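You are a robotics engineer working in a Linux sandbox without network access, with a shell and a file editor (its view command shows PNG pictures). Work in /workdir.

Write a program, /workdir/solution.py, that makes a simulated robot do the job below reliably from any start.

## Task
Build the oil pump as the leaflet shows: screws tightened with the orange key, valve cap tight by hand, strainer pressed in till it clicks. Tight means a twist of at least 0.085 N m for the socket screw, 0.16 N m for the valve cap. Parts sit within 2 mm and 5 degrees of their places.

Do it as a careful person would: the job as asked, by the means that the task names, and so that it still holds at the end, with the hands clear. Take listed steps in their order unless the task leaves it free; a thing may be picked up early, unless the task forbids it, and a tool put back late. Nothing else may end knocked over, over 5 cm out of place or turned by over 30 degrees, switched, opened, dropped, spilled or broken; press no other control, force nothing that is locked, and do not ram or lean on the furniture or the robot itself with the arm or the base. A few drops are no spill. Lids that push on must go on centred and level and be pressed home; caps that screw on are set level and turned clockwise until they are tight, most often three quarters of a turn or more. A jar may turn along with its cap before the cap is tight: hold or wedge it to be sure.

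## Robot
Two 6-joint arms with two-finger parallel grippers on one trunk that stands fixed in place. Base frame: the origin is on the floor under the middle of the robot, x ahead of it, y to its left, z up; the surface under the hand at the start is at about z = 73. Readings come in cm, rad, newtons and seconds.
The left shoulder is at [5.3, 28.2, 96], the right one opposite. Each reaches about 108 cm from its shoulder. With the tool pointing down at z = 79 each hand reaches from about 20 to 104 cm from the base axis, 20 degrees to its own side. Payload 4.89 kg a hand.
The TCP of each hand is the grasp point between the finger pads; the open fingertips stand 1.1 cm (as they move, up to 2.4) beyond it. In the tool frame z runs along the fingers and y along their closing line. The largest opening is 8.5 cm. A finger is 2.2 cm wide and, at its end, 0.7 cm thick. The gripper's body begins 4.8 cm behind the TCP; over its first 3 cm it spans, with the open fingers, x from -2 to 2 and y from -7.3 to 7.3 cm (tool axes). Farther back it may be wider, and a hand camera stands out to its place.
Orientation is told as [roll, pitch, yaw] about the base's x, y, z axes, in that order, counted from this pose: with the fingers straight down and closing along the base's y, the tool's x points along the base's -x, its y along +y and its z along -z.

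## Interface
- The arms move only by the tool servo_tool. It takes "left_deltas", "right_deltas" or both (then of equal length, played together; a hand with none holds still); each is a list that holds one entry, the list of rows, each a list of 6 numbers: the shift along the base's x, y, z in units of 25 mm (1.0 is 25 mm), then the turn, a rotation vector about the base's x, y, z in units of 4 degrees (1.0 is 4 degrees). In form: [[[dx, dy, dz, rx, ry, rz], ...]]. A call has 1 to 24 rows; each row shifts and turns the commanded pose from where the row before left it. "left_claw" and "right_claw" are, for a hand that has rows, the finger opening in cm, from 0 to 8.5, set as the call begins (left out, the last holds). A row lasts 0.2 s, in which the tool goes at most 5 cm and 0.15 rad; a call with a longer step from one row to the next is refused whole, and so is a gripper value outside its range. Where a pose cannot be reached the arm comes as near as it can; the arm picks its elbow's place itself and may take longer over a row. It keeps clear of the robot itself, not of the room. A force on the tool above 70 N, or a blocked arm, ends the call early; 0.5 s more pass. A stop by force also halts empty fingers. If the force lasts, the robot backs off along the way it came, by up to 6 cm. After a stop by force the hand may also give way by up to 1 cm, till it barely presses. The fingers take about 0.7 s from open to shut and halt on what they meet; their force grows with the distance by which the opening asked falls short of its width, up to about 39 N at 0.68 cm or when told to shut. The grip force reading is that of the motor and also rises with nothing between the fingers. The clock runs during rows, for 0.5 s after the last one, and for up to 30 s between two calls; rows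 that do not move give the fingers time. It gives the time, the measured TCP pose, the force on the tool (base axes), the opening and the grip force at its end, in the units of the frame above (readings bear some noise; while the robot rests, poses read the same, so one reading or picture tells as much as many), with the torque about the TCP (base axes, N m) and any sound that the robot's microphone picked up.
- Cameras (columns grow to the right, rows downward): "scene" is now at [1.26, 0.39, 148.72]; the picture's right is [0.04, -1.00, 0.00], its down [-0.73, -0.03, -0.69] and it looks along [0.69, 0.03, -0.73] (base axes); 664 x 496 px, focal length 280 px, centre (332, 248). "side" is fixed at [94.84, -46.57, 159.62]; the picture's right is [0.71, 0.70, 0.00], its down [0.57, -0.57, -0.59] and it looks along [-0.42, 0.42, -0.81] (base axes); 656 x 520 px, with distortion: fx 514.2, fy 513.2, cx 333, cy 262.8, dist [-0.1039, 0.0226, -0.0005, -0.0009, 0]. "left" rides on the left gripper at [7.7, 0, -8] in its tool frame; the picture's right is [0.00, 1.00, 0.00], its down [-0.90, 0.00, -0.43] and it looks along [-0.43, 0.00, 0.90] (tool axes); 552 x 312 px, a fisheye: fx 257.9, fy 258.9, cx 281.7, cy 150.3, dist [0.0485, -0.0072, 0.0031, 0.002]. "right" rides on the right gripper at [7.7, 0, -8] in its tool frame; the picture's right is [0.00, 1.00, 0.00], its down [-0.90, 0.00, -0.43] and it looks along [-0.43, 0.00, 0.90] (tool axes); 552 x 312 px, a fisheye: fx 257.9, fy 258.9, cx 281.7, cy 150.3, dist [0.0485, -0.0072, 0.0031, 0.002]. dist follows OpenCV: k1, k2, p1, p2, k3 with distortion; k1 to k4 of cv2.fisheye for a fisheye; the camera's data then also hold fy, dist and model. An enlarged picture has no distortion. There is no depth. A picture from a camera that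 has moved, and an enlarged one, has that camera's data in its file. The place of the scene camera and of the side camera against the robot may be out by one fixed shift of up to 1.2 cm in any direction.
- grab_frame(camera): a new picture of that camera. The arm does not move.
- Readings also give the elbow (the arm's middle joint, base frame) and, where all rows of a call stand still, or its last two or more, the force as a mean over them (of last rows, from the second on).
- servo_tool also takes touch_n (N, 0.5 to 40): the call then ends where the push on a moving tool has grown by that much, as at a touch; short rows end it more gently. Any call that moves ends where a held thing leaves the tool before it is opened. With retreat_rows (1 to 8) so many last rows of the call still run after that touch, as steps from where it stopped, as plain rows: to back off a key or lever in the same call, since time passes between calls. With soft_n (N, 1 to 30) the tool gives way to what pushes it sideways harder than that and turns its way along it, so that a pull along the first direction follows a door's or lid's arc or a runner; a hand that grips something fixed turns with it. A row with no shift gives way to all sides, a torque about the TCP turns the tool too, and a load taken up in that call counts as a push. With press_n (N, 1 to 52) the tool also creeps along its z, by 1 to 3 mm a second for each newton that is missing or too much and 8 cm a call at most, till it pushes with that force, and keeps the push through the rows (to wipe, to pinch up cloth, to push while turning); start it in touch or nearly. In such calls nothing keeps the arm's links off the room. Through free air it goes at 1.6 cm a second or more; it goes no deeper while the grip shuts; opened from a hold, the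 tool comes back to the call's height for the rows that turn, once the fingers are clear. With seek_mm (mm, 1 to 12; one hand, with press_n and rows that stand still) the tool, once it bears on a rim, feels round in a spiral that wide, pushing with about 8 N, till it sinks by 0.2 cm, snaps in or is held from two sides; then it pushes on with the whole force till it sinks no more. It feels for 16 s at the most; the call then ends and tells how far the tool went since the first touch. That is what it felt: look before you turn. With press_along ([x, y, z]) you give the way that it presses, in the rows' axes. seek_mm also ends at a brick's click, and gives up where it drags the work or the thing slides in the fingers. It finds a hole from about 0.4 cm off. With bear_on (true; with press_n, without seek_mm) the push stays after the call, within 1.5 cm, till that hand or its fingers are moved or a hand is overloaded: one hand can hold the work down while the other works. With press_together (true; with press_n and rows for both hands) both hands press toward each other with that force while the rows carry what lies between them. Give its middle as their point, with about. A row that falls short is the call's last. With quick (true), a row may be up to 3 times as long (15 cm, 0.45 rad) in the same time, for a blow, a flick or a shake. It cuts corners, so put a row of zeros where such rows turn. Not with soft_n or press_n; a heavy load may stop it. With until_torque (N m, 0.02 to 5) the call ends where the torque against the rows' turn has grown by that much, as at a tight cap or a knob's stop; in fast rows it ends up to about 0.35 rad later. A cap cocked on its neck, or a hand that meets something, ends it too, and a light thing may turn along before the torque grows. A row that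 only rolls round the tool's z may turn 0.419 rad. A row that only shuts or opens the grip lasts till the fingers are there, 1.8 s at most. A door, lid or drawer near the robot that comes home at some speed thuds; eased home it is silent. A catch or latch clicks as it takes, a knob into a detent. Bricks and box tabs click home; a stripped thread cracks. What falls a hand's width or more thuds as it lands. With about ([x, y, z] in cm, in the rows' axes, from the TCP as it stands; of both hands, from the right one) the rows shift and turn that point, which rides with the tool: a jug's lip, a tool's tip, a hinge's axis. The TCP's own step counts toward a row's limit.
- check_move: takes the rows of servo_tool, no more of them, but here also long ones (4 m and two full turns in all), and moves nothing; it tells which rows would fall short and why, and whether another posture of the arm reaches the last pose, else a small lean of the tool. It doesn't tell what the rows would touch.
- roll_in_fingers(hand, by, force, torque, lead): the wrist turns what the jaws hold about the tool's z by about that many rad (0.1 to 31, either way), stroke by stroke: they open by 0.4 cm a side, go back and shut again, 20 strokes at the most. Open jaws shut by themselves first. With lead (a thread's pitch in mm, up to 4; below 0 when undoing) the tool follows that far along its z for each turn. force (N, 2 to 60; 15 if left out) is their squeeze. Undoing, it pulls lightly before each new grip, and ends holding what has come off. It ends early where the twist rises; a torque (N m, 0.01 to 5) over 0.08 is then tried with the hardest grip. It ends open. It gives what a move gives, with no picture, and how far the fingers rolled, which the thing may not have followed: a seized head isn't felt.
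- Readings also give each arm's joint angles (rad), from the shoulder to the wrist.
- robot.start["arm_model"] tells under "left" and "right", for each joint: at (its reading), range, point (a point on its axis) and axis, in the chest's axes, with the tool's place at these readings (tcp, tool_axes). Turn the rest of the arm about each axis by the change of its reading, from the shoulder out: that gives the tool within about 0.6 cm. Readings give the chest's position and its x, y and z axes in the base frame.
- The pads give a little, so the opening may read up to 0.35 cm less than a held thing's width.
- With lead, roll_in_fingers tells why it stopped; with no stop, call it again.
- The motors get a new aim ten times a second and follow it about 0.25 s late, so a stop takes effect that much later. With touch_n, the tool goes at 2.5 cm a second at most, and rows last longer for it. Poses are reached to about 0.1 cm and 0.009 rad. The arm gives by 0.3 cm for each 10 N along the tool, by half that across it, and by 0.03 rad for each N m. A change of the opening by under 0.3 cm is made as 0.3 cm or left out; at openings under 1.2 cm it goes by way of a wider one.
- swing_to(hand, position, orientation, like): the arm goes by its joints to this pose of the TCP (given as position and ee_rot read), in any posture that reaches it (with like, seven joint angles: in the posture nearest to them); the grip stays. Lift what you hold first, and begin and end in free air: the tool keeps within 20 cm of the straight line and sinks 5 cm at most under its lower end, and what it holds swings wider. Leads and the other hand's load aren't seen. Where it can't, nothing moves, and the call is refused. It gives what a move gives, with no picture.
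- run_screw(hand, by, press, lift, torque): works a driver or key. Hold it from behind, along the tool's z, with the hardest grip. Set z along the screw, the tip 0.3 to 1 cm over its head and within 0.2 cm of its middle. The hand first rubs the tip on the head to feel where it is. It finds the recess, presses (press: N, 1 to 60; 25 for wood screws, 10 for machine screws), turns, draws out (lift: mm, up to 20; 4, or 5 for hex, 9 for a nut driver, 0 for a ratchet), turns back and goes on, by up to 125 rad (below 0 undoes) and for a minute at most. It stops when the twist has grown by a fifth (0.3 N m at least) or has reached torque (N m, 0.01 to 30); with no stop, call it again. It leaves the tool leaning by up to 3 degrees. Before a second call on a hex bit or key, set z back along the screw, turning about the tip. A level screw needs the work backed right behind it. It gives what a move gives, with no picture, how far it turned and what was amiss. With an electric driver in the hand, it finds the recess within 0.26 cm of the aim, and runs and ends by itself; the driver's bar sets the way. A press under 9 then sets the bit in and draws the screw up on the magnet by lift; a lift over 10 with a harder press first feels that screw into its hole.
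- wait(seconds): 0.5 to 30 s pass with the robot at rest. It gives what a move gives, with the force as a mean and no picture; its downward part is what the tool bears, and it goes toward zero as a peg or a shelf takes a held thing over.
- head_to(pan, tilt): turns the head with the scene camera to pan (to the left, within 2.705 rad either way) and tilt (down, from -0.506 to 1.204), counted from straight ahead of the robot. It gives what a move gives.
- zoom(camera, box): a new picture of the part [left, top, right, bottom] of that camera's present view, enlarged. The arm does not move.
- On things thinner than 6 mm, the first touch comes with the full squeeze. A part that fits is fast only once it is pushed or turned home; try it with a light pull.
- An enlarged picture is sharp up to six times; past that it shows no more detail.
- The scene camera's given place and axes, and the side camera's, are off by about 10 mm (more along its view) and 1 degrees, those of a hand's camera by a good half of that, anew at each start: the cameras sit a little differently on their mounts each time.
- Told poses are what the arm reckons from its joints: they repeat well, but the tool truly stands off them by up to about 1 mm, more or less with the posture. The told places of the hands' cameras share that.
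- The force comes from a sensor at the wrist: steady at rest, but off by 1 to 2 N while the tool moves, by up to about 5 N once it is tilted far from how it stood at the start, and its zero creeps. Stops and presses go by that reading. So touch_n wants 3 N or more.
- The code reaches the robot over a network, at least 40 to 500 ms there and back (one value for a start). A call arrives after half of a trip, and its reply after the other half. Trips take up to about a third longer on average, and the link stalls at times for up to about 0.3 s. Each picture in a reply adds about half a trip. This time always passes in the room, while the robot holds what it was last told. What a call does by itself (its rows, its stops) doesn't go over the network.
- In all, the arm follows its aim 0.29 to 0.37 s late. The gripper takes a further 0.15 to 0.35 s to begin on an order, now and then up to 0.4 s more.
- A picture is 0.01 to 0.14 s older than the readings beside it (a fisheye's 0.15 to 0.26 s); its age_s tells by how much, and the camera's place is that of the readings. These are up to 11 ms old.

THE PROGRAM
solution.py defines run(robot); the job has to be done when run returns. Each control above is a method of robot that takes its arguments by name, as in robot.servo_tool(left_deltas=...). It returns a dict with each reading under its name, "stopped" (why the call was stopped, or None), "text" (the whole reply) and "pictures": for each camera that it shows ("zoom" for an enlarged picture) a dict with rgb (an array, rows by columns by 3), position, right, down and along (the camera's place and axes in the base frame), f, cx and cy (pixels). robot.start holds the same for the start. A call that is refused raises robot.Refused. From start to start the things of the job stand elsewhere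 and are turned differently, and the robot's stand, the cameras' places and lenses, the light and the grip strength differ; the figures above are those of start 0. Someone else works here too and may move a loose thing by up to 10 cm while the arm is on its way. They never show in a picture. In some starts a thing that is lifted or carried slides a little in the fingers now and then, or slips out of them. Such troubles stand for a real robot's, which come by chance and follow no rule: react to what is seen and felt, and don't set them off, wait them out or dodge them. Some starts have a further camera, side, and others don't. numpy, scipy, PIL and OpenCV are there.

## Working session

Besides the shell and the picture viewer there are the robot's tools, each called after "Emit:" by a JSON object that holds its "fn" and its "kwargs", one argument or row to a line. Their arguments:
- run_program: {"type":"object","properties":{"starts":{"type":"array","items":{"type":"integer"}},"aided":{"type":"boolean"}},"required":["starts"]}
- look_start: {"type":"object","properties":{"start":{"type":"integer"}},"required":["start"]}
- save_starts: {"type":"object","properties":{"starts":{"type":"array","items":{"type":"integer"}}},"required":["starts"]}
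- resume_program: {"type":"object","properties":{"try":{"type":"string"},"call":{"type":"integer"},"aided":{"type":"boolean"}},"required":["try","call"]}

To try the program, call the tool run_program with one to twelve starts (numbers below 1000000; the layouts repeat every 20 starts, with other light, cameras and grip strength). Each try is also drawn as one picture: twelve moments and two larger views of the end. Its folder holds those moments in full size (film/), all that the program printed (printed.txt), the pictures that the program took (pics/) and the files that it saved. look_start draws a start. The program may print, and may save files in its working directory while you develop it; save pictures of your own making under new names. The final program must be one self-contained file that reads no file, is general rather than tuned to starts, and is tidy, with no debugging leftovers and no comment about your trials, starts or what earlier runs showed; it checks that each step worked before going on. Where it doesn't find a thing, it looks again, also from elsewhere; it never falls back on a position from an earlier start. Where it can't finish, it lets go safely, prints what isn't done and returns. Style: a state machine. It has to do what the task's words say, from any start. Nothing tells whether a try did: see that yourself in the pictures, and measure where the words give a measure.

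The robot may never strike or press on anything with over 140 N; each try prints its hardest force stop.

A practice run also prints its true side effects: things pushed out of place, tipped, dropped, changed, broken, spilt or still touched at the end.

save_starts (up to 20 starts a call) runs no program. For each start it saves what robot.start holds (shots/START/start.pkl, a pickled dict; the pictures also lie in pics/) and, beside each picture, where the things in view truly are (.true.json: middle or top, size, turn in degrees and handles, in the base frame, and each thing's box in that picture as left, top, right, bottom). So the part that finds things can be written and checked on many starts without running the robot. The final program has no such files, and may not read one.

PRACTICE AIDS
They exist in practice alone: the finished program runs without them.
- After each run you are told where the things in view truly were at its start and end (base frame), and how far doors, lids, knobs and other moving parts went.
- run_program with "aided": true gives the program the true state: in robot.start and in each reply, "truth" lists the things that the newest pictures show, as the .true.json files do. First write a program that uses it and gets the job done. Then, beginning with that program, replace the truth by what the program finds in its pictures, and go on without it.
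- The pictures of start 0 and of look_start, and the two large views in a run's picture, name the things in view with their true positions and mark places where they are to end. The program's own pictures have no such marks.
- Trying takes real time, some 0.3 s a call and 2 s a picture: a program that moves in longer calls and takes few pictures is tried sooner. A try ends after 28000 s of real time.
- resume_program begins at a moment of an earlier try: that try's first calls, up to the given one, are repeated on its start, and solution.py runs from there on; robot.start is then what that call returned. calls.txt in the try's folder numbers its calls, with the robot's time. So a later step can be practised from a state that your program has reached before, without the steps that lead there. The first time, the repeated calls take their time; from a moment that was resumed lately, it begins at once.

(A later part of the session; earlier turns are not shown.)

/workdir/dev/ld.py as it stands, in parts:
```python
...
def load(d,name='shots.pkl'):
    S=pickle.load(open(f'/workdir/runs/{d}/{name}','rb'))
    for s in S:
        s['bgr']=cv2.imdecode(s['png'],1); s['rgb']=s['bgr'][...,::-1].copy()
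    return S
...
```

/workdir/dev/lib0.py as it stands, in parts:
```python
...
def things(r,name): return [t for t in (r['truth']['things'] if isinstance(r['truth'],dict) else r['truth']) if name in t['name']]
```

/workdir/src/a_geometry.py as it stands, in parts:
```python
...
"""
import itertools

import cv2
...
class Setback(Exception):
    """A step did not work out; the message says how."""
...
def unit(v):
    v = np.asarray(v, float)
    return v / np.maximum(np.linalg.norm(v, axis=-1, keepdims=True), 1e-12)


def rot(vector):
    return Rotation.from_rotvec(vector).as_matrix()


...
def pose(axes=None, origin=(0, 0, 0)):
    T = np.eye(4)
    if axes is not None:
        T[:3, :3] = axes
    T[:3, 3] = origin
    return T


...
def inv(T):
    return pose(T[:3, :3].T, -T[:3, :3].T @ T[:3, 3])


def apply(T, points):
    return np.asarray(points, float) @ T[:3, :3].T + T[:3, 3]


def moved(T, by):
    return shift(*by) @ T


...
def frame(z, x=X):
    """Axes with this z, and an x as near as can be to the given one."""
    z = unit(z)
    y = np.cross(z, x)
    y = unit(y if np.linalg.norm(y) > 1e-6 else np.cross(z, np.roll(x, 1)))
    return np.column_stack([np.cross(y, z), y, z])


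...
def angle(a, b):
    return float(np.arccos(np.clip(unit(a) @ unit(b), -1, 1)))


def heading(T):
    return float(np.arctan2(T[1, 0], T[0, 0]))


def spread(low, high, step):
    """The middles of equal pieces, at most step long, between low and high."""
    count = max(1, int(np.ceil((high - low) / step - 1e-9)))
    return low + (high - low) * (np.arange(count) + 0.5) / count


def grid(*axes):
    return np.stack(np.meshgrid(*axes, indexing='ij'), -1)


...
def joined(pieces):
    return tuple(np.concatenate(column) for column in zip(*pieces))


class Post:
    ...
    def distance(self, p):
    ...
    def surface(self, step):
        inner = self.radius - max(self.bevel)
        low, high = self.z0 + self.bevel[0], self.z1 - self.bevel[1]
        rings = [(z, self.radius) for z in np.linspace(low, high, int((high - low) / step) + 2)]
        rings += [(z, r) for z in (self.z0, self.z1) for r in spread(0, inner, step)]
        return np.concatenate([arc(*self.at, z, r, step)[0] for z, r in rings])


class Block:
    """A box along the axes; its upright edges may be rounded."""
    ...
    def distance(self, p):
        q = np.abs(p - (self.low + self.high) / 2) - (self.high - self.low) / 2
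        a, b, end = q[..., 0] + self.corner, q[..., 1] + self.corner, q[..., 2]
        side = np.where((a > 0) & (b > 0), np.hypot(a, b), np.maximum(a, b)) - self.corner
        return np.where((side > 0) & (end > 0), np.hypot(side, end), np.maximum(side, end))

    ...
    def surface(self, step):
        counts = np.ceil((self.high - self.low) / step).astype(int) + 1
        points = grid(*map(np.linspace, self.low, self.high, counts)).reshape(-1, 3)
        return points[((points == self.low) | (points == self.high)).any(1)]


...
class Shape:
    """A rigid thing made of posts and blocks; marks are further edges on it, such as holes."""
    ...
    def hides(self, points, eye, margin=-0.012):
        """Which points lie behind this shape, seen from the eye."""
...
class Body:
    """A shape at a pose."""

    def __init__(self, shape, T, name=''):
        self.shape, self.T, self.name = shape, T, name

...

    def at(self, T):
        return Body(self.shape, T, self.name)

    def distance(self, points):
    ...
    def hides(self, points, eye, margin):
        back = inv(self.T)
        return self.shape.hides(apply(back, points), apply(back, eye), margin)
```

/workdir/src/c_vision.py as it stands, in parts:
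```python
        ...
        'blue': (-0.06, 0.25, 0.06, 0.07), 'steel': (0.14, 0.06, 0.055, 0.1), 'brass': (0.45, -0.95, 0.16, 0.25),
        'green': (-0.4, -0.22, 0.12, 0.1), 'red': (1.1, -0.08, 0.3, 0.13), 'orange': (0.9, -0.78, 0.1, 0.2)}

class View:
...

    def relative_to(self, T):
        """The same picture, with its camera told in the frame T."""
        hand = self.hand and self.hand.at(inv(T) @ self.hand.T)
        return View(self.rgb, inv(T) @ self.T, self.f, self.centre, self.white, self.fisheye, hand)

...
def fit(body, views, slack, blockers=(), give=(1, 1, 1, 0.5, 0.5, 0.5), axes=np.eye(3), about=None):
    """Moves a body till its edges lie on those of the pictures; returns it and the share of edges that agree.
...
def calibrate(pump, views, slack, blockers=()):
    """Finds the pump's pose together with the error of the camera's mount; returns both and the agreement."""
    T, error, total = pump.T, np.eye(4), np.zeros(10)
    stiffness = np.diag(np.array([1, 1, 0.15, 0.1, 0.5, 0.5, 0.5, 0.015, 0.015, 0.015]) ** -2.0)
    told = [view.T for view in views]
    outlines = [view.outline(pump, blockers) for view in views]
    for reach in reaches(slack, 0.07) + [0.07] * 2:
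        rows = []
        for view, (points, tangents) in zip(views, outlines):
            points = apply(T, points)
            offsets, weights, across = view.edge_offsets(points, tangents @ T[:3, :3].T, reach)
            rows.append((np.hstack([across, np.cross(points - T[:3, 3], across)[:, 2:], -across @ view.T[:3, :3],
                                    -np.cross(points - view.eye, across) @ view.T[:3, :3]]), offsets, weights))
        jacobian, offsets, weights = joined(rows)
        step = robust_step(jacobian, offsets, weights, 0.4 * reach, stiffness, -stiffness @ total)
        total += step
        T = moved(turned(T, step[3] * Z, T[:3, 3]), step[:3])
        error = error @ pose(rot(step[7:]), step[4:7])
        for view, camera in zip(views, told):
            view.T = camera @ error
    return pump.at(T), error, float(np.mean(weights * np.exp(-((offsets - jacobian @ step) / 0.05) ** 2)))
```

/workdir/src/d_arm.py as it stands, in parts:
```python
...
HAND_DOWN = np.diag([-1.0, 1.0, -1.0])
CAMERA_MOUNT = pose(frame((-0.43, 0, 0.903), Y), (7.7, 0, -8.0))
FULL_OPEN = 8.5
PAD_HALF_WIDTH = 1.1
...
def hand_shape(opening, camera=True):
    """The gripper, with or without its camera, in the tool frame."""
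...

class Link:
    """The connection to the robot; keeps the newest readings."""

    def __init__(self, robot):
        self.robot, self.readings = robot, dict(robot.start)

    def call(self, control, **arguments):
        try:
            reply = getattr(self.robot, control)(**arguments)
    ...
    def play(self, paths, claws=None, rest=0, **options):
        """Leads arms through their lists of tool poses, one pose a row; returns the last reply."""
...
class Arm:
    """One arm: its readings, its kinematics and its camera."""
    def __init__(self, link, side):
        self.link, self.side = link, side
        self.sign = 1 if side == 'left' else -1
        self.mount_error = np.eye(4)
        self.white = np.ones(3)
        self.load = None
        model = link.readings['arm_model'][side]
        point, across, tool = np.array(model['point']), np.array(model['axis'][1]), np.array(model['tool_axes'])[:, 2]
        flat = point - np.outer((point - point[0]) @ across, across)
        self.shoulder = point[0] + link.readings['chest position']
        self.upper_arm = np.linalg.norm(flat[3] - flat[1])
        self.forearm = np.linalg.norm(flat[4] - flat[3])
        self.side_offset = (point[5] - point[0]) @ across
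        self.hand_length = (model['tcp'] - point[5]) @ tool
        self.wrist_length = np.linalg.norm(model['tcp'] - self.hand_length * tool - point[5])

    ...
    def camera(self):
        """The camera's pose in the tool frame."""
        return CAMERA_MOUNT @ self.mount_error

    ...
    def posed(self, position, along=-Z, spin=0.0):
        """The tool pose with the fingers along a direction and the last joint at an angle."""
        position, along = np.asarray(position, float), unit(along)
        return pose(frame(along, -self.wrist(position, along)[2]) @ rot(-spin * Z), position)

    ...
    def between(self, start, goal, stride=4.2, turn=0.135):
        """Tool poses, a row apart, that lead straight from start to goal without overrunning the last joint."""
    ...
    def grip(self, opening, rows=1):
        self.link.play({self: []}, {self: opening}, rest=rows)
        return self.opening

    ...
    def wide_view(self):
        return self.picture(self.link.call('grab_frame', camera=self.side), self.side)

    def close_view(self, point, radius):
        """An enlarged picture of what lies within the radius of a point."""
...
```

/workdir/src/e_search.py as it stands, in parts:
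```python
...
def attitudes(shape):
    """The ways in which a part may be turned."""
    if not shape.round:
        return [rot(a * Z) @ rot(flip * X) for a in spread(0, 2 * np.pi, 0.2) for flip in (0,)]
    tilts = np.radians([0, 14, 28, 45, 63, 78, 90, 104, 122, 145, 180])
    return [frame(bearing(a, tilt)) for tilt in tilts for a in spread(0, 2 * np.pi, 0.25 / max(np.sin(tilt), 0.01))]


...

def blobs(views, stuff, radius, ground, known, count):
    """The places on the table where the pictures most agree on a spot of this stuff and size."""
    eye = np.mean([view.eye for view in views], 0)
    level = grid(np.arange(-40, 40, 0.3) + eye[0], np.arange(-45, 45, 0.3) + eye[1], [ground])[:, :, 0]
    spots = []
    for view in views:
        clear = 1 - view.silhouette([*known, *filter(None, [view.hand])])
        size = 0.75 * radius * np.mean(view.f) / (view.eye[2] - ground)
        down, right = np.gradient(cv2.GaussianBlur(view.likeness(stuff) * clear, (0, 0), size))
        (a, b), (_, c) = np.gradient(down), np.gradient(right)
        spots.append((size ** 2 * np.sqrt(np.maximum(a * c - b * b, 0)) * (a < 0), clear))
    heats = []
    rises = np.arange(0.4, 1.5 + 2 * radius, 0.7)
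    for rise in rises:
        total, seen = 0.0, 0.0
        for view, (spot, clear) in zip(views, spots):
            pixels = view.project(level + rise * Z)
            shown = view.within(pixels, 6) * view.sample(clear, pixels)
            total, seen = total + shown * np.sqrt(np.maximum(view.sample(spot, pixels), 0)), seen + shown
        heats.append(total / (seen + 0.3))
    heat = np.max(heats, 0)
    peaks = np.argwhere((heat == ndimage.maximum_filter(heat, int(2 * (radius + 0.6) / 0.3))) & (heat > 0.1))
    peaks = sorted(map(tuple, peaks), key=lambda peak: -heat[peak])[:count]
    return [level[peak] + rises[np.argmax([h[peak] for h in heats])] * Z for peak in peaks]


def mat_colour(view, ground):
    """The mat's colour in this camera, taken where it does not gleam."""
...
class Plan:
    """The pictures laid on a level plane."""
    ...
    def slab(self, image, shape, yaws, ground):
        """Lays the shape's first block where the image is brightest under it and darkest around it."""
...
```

View /workdir/v/c.png

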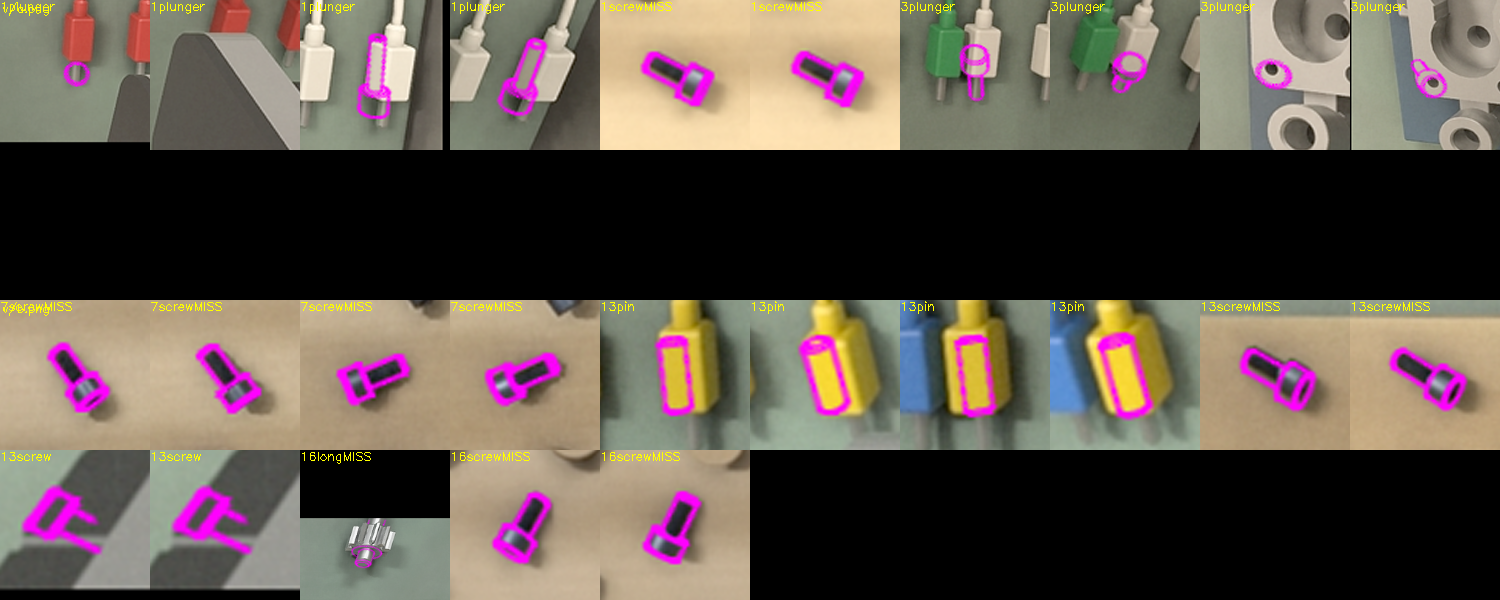

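```bash
cd /workdir; python3 - <<'E'
s=open('src/c_vision.py').read()
s=s.replace("'orange': (0.9, -0.78, 0.1, 0.2)}","'orange': (0.9, -0.78, 0.1, 0.2),\n        'yellow': (0.27, -1.25, 0.05, 0.25)}")
s=s.replace('''        rows = []
        for view, (points, tangents) in zip(views, outlines):
            points = apply(T, points)
''','''        rows = []
        for view, (points, tangents) in zip(views, outlines):
            if not len(points):
                return pump, np.eye(4), 0.0
            points = apply(T, points)
''')
s=s.replace('''    told = [view.T for view in views]
    outlines''','''    told, views = views, [view.corrected(error) for view in views]
    outlines''').replace('''        for view, camera in zip(views, told):
            view.T = camera @ error
''','''        for view, first in zip(views, told):
            view.T = first.T @ error
''')
s=s.replace('''    def relative_to(self, T):''','''    def corrected(self, error):
        """The same picture, with its camera moved by error in the camera's own frame."""
        view = copy.copy(self)
        view.T = self.T @ error
        return view

    def relative_to(self, T):''')
open('src/c_vision.py','w').write(s)
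s=open('src/a_geometry.py').read().replace("import itertools\n","import copy\nimport itertools\n")
s=s.replace('''    def at(self, T):
        return Body(self.shape, T, self.name)
''','''    def at(self, T):
        return Body(self.shape, T)
''').replace('''    def __init__(self, shape, T, name=''):
        self.shape, self.T, self.name = shape, T, name''','''    def __init__(self, shape, T):
        self.shape, self.T = shape, T''')
open('src/a_geometry.py','w').write(s)
s=open('src/d_arm.py').read()
s=s.replace('''        self.load = None
''','''        self.load = None
        lens = link.robot.start['pictures'][side]
        self.told_mount = inv(self.pose) @ pose(frame(lens['along'], lens['right']), lens['position'])
''').replace("return CAMERA_MOUNT @ self.mount_error","return self.told_mount @ self.mount_error").replace("CAMERA_MOUNT = pose(frame((-0.43, 0, 0.903), Y), (7.7, 0, -8.0))\n","")
s=s.replace('''class Link:''','''@functools.lru_cache(None)
def hand_balls(opening):
    """Balls (centres, radii) that cover the outside of the hand, finely so at the fingertips."""
    pieces = []
    for solid in hand_shape(opening).solids:
        step, radius = (0.3, 0.0) if solid.low[2] > -3.2 else (0.8, 0.15) if solid.low[2] > -10 else (1.6, 0.6)
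        points = solid.surface(step)
        pieces.append((points, np.full(len(points), radius)))
    return joined(pieces)


class Link:''')
open('src/d_arm.py','w').write(s)
s=open('src/a_geometry.py').read().replace("import itertools\n","import functools\nimport itertools\n"); open('src/a_geometry.py','w').write(s)
s=open('src/e_search.py').read()
s=s.replace('''def blobs(views, stuff, radius, ground, known, count):
    """The places on the table where the pictures most agree on a spot of this stuff and size."""
    eye = np.mean([view.eye for view in views], 0)
    level = grid(np.arange(-40, 40, 0.3) + eye[0], np.arange(-45, 45, 0.3) + eye[1], [ground])[:, :, 0]
''','''def blobs(views, stuff, radius, table, known, count):
    """The places on the table where the pictures most agree on a spot of this stuff and size."""
    eye, ground = np.mean([view.eye for view in views], 0), table.high[2]
    low, high = np.maximum(eye - 42, table.low), np.minimum(eye + 42, table.high)
    level = grid(np.arange(low[0], high[0], 0.3), np.arange(low[1], high[1], 0.3), [ground])[:, :, 0]
''').replace("heats.append(total / (seen + 0.3))","heats.append(total / np.maximum(seen + 0.2, 1.6))").replace("[rot(a * Z) @ rot(flip * X) for a in spread(0, 2 * np.pi, 0.2) for flip in (0,)]","[rot(a * Z) for a in spread(0, 2 * np.pi, 0.2)]")
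open('src/e_search.py','w').write(s)
E
cat > src/f_bench.py <<'E'


# --------------------------------------------------------------------- bench

TABLE_TOP = 73.0
LEVEL = (1, 1, 0.1, 1e-4, 1e-4, 0.1)


def tilted(yaw=0.0, pitch=0.0, roll=0.0):
    """Tool axes turned so from straight down; a pitch above zero points the fingers back at the robot."""
    return rot(yaw * Z) @ rot(pitch * Y) @ rot(roll * X) @ HAND_DOWN


def raised(body):
    """A board or the pump without the plate that it stands on."""
    return Body(Shape(body.shape.solids[1:]), body.T)


class Bench:
    """Knows what stands where, and gets the arms and their cameras round it."""

    def __init__(self, robot):
        self.link = Link(robot)
        self.left, self.right = self.arms = Arm(self.link, 'left'), Arm(self.link, 'right')
        self.things = {}
        self.leads = np.zeros((0, 3))
        self.table = Block((15, 115), (-85, 90), (TABLE_TOP - 4, TABLE_TOP))

    def other(self, arm):
        return self.right if arm is self.left else self.left

    # ---- keeping clear

    def gap(self, points, radii, without=()):
        """The least room between the balls and the things on the bench, counted up to 3 cm."""
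        least, margin = 3.0, (radii + 3)[:, None]
        for name, body in self.things.items():
            if name not in without:
                local = apply(inv(body.T), points)
                near = ((local > body.shape.low - margin) & (local < body.shape.high + margin)).all(1)
                if near.any():
                    least = min(least, (body.shape.distance(local[near]) - radii[near]).min())
        return float(least)

    def room(self, arm, T, opening=None, without=(), loaded=True, alone=False):
        """The least room that the arm, with what it holds, has at a tool pose."""
        links = arm.links(T)
        if links is None:
            return -np.inf
        points, radii = hand_balls(round(arm.opening if opening is None else opening, 1))
        pieces = [(apply(T, points), radii), links]
        if loaded and arm.load:
            points = apply(T @ arm.load.T, arm.load.shape.surface(0.5))
            pieces.append((points, np.zeros(len(points))))
        points, radii = joined(pieces)
        room = self.gap(points, radii, without)
        if not alone:
            room = min(room, self.room_between(arm, T, self.other(arm).pose, opening))
        return room

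    def room_between(self, arm, T, other_T, opening=None, other_opening=None):
        """The least room between the two arms at these tool poses."""
        other, least = self.other(arm), 3.0
        hands = [round(a.opening if o is None else o, 1) for a, o in ((arm, opening), (other, other_opening))]
        links = arm.links(T), other.links(other_T)
        for balls, hand, hand_T in ((links[0], hands[1], other_T), (links[1], hands[0], T)):
            if balls is not None:
                least = min(least, (hand_shape(hand).distance(apply(inv(hand_T), balls[0])) - balls[1]).min())
        if links[0] is not None and links[1] is not None:
            apart = np.linalg.norm(links[0][0][:, None] - links[1][0], axis=2) - links[0][1][:, None] - links[1][1]
            least = min(least, apart.min())
        if np.linalg.norm(T[:3, 3] - other_T[:3, 3]) < 35:
            points, radii = hand_balls(hands[0])
            least = min(least, (hand_shape(hands[1]).distance(apply(inv(other_T) @ T, points)) - radii).min())
        return float(least)

    # ---- moving

    def route(self, arm, start, goal, without=()):
        """A clear path from one tool pose to another, or None."""
        ends = [self.room(arm, T, without=without) for T in (start, goal)]
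        if ends[1] < 0:
            return None
        top = max(start[2, 3], goal[2, 3])
        ways = [[]]
        for height in (top, top + 4, top + 9, top + 16):
            ways.append([moved(T, (height - T[2, 3]) * Z) for T in (start, goal) if height - T[2, 3] > 0.5])
        for height in (96, 106):
            front = arm.posed((42, (start[1, 3] + goal[1, 3]) / 2, height))
            ways += [[front], [moved(start, 6 * Z), front, moved(goal, 6 * Z)]]
        for way in ways:
            stops = [start, *way, goal]
            legs = list(zip(stops, stops[1:]))
            if all(self.room(arm, T, without=without) > min(1.5, *(
                    0.3 * np.linalg.norm(T[:3, 3] - end[:3, 3]) + room - 0.15 for end, room in zip((start, goal), ends)))
                   for a, b in legs for T in arm.between(a, b, 1.5)):
                return [T for a, b in legs for T in arm.between(a, b) + [b]]
        return None

    def travel(self, arm, goal, opening=None, without=()):
        """Takes the arm through free air to a tool pose, sending the other one aside if it is in the way."""
        if opening is not None and abs(opening - arm.opening) > 0.25:
            arm.grip(opening)
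        path = self.route(arm, arm.pose, goal, without)
        other = self.other(arm)
        if path is None and np.linalg.norm(other.pose[:3, 3] - self.resting(other)[:3, 3]) > 2:
            self.follow(other, self.route(other, other.pose, self.resting(other)))
            path = self.route(arm, arm.pose, goal, without)
        self.follow(arm, path)

    def follow(self, arm, path):
        if path is None:
            raise Setback(f'the {arm.side} arm finds no clear way')
        stopped = self.link.play({arm: path})['stopped']
        if stopped:
            raise Setback(f'the {arm.side} arm was stopped: {stopped}')
        if np.linalg.norm(arm.pose[:3, 3] - path[-1][:3, 3]) > 0.6:
            raise Setback(f'the {arm.side} arm fell short')

    def resting(self, arm):
        return arm.posed((40, 30 * arm.sign - 4, 102))

    def rest(self, arm):
        self.travel(arm, self.resting(arm))

    def creep(self, arm, goal, touch, stride=0.5):
        """Moves straight and slowly to a tool pose; tells whether the tool met something on the way."""
        return bool(self.link.play({arm: arm.between(arm.pose, goal, stride, 0.04)}, touch_n=touch)['stopped'])

    # ---- looking

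    def station(self, arm, eye, axes):
        """The tool pose, with these axes, that puts the arm's camera at the eye."""
        return pose(axes, eye - axes @ arm.camera[:3, 3])

    def facing(self, arm, target, distance, axes):
        """The tool pose, with these axes, from which the camera sees the target clear of the fingers."""
        return self.station(arm, target - distance * axes @ arm.camera[:3, :3] @ unit((0, -0.2, 1)), axes)

    def close_looks(self, arm, body, radius):
        """Pictures of a body from three sides."""
        target, blockers = body.middle, [b for b in self.things.values() if b.distance(body.middle) > 0.3]
        points = apply(body.T, body.shape.surface(0.6))
        options = []
        for yaw, pitch, roll in ((0, 0, 0), (0, -0.3, 0), (0, 0, 0.35), (0, -0.3, 0.35), (0.9, 0, 0), (-0.9, 0, 0)):
            axes = tilted(yaw, pitch, roll)
            for far, (back, aside) in itertools.product((21, 26), ((0.1, 0), (0.55, 0.3), (0.55, -0.3), (0.15, 0.4), (0.15, -0.4))):
                eye = target + far * axes @ unit((back, aside, -1))
                T = self.station(arm, eye, axes)
                if self.room(arm, T, FULL_OPEN, alone=True) > 1.5:
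                    hidden = np.mean(np.any([b.hides(points, eye, -0.02) for b in blockers], 0))
                    options.append((T, unit(eye - target), far / 30 + 2 * hidden + 0.3 * (abs(yaw) + abs(pitch) + roll)))
            if len(options) > 13:
                break
        if len(options) < 3:
            raise Setback(f'the {arm.side} camera cannot get near enough')

        def worth(trio):
            a, b, c = (way for _, way, _ in trio)
            return 3 * min(angle(a, b), angle(b, c), angle(a, c), 0.5) - sum(cost for _, _, cost in trio)

        views = []
        for T, _, _ in max(itertools.combinations(options, 3), key=worth):
            self.travel(arm, T, FULL_OPEN)
            views.append(arm.close_view(target, radius))
        return views

    def survey(self, arm, centre):
        """Whole and enlarged pictures of about 50 by 50 cm of the table, from two places."""
        wide, close = [], []
        for back, inward, pitch in ((2, -3, 0.2), (18, 7, 0)):
            eye = np.array([centre[0] - back, centre[1] - inward * arm.sign, TABLE_TOP + 43])
            options = (self.station(arm, eye - step * np.array([np.sign(eye[0] - 50), np.sign(eye[1]), 0]), tilted(0, pitch))
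                       for step in range(0, 30, 3))
            T = next((T for T in options if self.room(arm, T, FULL_OPEN, alone=True) > 2), None)
            if T is not None:
                self.travel(arm, T, FULL_OPEN)
                wide.append(arm.wide_view())
                for x, y in itertools.product((-11, 7), (-12, 12)):
                    close.append(arm.close_view(np.array([centre[0] + x, centre[1] + y, TABLE_TOP]), 15))
        return wide, close

    # ---- getting to know the bench

    def overview(self, back=0):
        """A whole picture of the bench from each hand."""
        goals = {arm: pose(tilted(0, 0.2), (56 - back, 22 * arm.sign, 110)) for arm in self.arms}
        self.link.play({arm: arm.between(arm.pose, goal) for arm, goal in goals.items()},
                       dict.fromkeys(self.arms, FULL_OPEN), rest=1)
        views = [arm.wide_view() for arm in self.arms]
        for arm, view in zip(self.arms, views):
            arm.white = view.white = mat_colour(view, TABLE_TOP)
        return views

    def chart(self, views):
        """Finds the pump's plate, the boards, the table's edges and the leaflet in whole pictures."""
        plan = Plan(views, TABLE_TOP + 1)
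        xs, ys = plan.places[:, 0, 0], plan.places[0, :, 1]
        if 'pump' not in self.things:
            score, pump = plan.slab(plan.share('blue'), PUMP, spread(0, np.pi, 0.06), TABLE_TOP)
            if score < 0.25:
                raise Setback('the pump is not in sight')
            self.things['pump'] = pump
        middle, wood = self.things['pump'].T[1, 3], plan.share('wood')
        for name, shape, sign in (('gear board', GEAR_BOARD, 1), ('cover board', COVER_BOARD, -1)):
            score, self.things[name] = plan.slab(wood * (sign * (ys - middle) > 0), shape,
                                                 spread(-0.4, 0.4, 0.03) - np.pi / 2, TABLE_TOP)
            if score < 0.5:
                raise Setback(f'the {name} is not in sight')
        boards = self.things['cover board'].T[0, 3]

        plan = Plan(views, TABLE_TOP)
        mat = plan.share('mat')
        across = ys[ndimage.minimum_filter1d(mat[(xs > boards - 30) & (xs < boards - 16)].mean(0), 5) > 0.5]
        along = xs[ndimage.minimum_filter1d(mat[:, np.abs(ys - middle) < 30].mean(1), 5) > 0.5]
        self.table = Block((min(along[0], boards - 35), boards + 38), (min(across[0], middle - 55) - 1, across[-1] + 1),
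                           (TABLE_TOP - 4, TABLE_TOP))
        self.things['table'] = Body(Shape([self.table]), pose())
        self.things['wall'] = Body(Shape([Block((-50, 150), (across[-1] + 2, 150), (0, 250))]), pose())
        self.things['back wall'] = Body(Shape([Block((boards + 38, 200), (-150, 150), (0, 250))]), pose())

        paper = plan.share('paper') * (xs > boards + 10)[:, None] * (np.abs(ys - middle) < 50) > 0.5
        paper = ndimage.binary_opening(ndimage.binary_closing(paper, np.ones((1, 9))), np.ones((2, 25)))
        foot = np.argmax(paper.sum(1) * plan.STEP > 25)
        if foot:
            run = np.convolve(paper[foot:foot + 4].any(0), np.ones(int(42 / plan.STEP)), 'same')
            self.things['leaflet'] = Body(LEAFLET, pose(rot(LEAFLET_LEAN * Y), (xs[foot], ys[run == run.max()].mean(), TABLE_TOP)))

    def calibrate(self, arm):
        """Finds how the arm's camera truly sits, and where the pump is, from pictures of the pump."""
        pump = self.things['pump']
        target, views = apply(pump.T, FACE * Z), []
        for yaw, pitch, roll, far in ((0, 0.1, 0, 25), (-1.1, 0, 0, 21), (0, -0.3, 0, 24), (1.1, 0, 0, 21),
                                      (0, 0.4, 0, 21), (0, 0, -0.35 * arm.sign, 22), (0, 0, 0.3 * arm.sign, 22)):
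            options = (self.facing(arm, target, far + more, tilted(yaw, pitch, roll)) for more in (0, 3, 6))
            T = next((T for T in options if self.room(arm, T, FULL_OPEN, alone=True) > 2.5), None)
            if T is not None:
                self.travel(arm, T, FULL_OPEN)
                views.append(arm.close_view(target, 9 if views else 11.5))
        if len(views) < 5:
            raise Setback(f'the {arm.side} camera cannot get round the pump')
        found = []
        for half_turn in (0, np.pi):
            start = pump.at(pump.T @ pose(rot(half_turn * Z)))
            seen, _ = max((fit(start.at(moved(start.T, (x, y, 0))), views[:1], 0.7, give=(1, 1, 1, 0.01, 0.01, 0.1))
                           for x in (-1, 0, 1) for y in (-1, 0, 1)), key=lambda pair: pair[1])
            for share in (0, 0.5, 1):
                guess = seen.at(pose(rot(heading(seen.T) * Z), (*(seen.T[:2, 3] + share * (start.T - seen.T)[:2, 3]), TABLE_TOP)))
                first = inv(views[0].T) @ guess.T @ inv(seen.T) @ views[0].T
                placed, error, _ = calibrate(guess, [view.corrected(first) for view in views], 1.0)
                placed, rest, agree = calibrate(placed, [view.corrected(first @ error) for view in views], 0.25)
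                found.append((agree, placed, first @ error @ rest))
        agree, placed, error = max(found, key=lambda trio: trio[0])
        if agree < 0.5:
            raise Setback(f'the {arm.side} camera does not make out the pump')
        self.things['pump'] = placed
        arm.mount_error = arm.mount_error @ error
        return error
E
cat > dev/tail_log.py <<'E'


# ---- development only
import pickle as _pk, time as _time, sys as _sys, traceback as _tb
np.set_printoptions(precision=2,suppress=True,linewidth=170)
_SHOTS=[]; _TAG=['']; _LOG=open('log.txt','w'); _N=[0]; _LINK=[None]
def log(*a):
    print('[%d %.0f]'%(_N[0],_LINK[0].readings['clock'] if _LINK[0] else 0),*[('%.2f'%x if isinstance(x,float) else x) for x in a],file=_LOG,flush=True)
_pic=Arm.picture
def _picture(self,reply,name):
    p=reply['pictures'][name]
    d={k:v for k,v in p.items() if k!='rgb'}
    d.update(png=cv2.imencode('.jpg',p['rgb'][...,::-1],[cv2.IMWRITE_JPEG_QUALITY,97,cv2.IMWRITE_JPEG_SAMPLING_FACTOR,cv2.IMWRITE_JPEG_SAMPLING_FACTOR_444])[1],tag=_TAG[0],side=self.side,pose=self.pose,opening=self.opening,call=_N[0],white=self.white,
             truth=reply.get('truth'),mount_error=self.mount_error.copy(),clock=self.link.readings['clock'],load=self.load and self.load.T,
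             readings={k:v for k,v in self.link.readings.items() if k.startswith(('left_','right_'))})
    _SHOTS.append(d)
    return _pic(self,reply,name)
Arm.picture=_picture
_call=Link.call
_CALLS=open('replies.txt','w')
def _c(self,control,**a):
    _LINK[0]=self
    r=_call(self,control,**a); _N[0]+=1
    print('---',_N[0],_TAG[0],control,{k:(len(v[0]) if 'deltas' in k else v) for k,v in a.items()},'\n',r['text'],file=_CALLS,flush=True)
    return r
Link.call=_c
def _save(): _pk.dump(_SHOTS,open('shots.pkl','wb'))
def snap(b,name):
    _pk.dump(dict(things=b.things,table=b.table,leads=b.leads,arms=[(a.mount_error,a.white,a.load,a.told_mount) for a in b.arms],n=_N[0],
       start={k:b.link.robot.start[k] for k in('arm_model','pictures')}),open(f'snap_{name}.pkl','wb')); log('snap',name)
E
cat > dev/e3.py <<'E'
def run(robot):
    b=Bench(robot); L,R=b.arms
    try:
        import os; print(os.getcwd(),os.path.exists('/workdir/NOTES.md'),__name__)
        _TAG[0]='overview'; V=b.overview(); b.chart(V)
        log({k:v.T[:3,3] for k,v in b.things.items()})
        for i,a in enumerate(b.arms):
            _TAG[0]='calib'; b.rest(b.other(a)); e=b.calibrate(a); V[i]=V[i].corrected(e); log(a.side,e[:3,3],b.things['pump'].T[:3,3],np.degrees(heading(b.things['pump'].T)))
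        b.chart(V); b.rest(R)
        _TAG[0]='hand'
        for ya,op in ((0,8.5),(1.57,8.5),(1.57,1.5),(0,1.5)):
            b.travel(L,pose(tilted(ya),(45,12,92)),op)
            T=b.facing(R,apply(L.pose,(0,0,-5)),32,frame((0,.9,-.3),-Z) if 0 else frame((0.3,.9,-.25),Z))
            b.travel(R,T); R.close_view(apply(L.pose,(0,0,-6)),13); R.close_view(apply(L.pose,(0,0,-1.5)),6.5)
    except Exception: _tb.print_exc()
    finally: _save()
E
cat > mk.sh <<'E'
#!/bin/bash
cd /workdir; cat src/*.py > solution.py; for f in "$@"; do cat dev/$f.py >> solution.py; done; python3 -m py_compile solution.py; rm -rf runs/*/pics
E
chmod +x mk.sh; ./mk.sh tail_log e3
```

```text
(no output)
```

Emit:
{"fn": "run_program", "kwargs": {
  "starts": [2],
  "aided": true
}}

```text
start 2: the program ran to its end; ended at 65 s after 36 calls; force stops 0; side effects: none; picture: runs/005_start2/film.png
truly, at the start (base frame, cm): oil pump middle [62.8, 4.4, 76.0], turned 23.0 degrees; long-shafted pump gear middle [63.2, 43.4, 76.2], turned 108.0 degrees; short-shafted pump gear middle [59.1, 31.1, 76.0], turned -78.0 degrees; locating pin middle [82.1, -9.6, 75.1], turned 84.0 degrees; locating pin middle [59.8, -19.4, 75.1], turned 145.0 degrees; pump cover middle [72.8, -11.1, 74.8], turned 35.0 degrees; relief plunger middle [76.0, 29.5, 76.1], turned 28.0 degrees; relief spring middle [79.6, 29.9, 75.5], turned 165.0 degrees; socket screw middle [69.1, -22.7, 74.3], turned -102.0 degrees; socket screw middle [62.9, -29.7, 74.3], turned 31.0 degrees; socket screw middle [58.8, -34.3, 73.8], turned 127.0 degrees; valve cap middle [78.7, 35.0, 75.2], turned 154.0 degrees; oil strainer middle [70.7, 40.5, 75.9], turned 16.0 degrees; pump gear parts board middle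 [70.5, 30.0, 74.0], turned -87.0 degrees; t-handled hex key middle [75.2, -29.2, 79.0], turned -89.0 degrees; red test lead middle [70.3, 50.0, 73.3]
truly, at the end (base frame, cm): oil pump middle [62.8, 4.4, 76.0], turned 23.0 degrees; long-shafted pump gear middle [63.2, 43.4, 76.2], turned 108.0 degrees; short-shafted pump gear middle [59.1, 31.1, 76.0], turned -78.0 degrees; locating pin middle [82.1, -9.6, 75.1], turned 84.0 degrees; locating pin middle [59.8, -19.4, 75.1], turned 145.0 degrees; pump cover middle [72.8, -11.1, 74.8], turned 35.0 degrees; relief plunger middle [76.0, 29.5, 76.1], turned 28.0 degrees; relief spring middle [79.6, 29.9, 75.5], turned 165.0 degrees; socket screw middle [69.1, -22.7, 74.3], turned -102.0 degrees; socket screw middle [62.9, -29.7, 74.3], turned 31.0 degrees; socket screw middle [58.8, -34.3, 73.8], turned 127.0 degrees; valve cap middle [78.7, 35.0, 75.2], turned 154.0 degrees; oil strainer middle [70.7, 40.5, 75.9], turned 16.0 degrees; t-handled hex key middle [75.2, -29.2, 79.0], turned -89.0 degrees; pump gear parts board middle [70.5, 30.0, 74.0], turned -87.0 degrees; yellow test lead middle [70.3, -43.0, 73.3]
/workdir/runs/005_start2 True <run_path>
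Traceback (most recent call last):
  File "solution.py", line 1229, in run
    b.travel(R,T); R.close_view(apply(L.pose,(0,0,-6)),13); R.close_view(apply(L.pose,(0,0,-1.5)),6.5)
    ~~~~~~~~^^^^^
  File "solution.py", line 1036, in travel
    self.follow(arm, path)
    ~~~~~~~~~~~^^^^^^^^^^^
  File "solution.py", line 1040, in follow
    raise Setback(f'the {arm.side} arm finds no clear way')
<run_path>.Setback: the right arm finds no clear way
```

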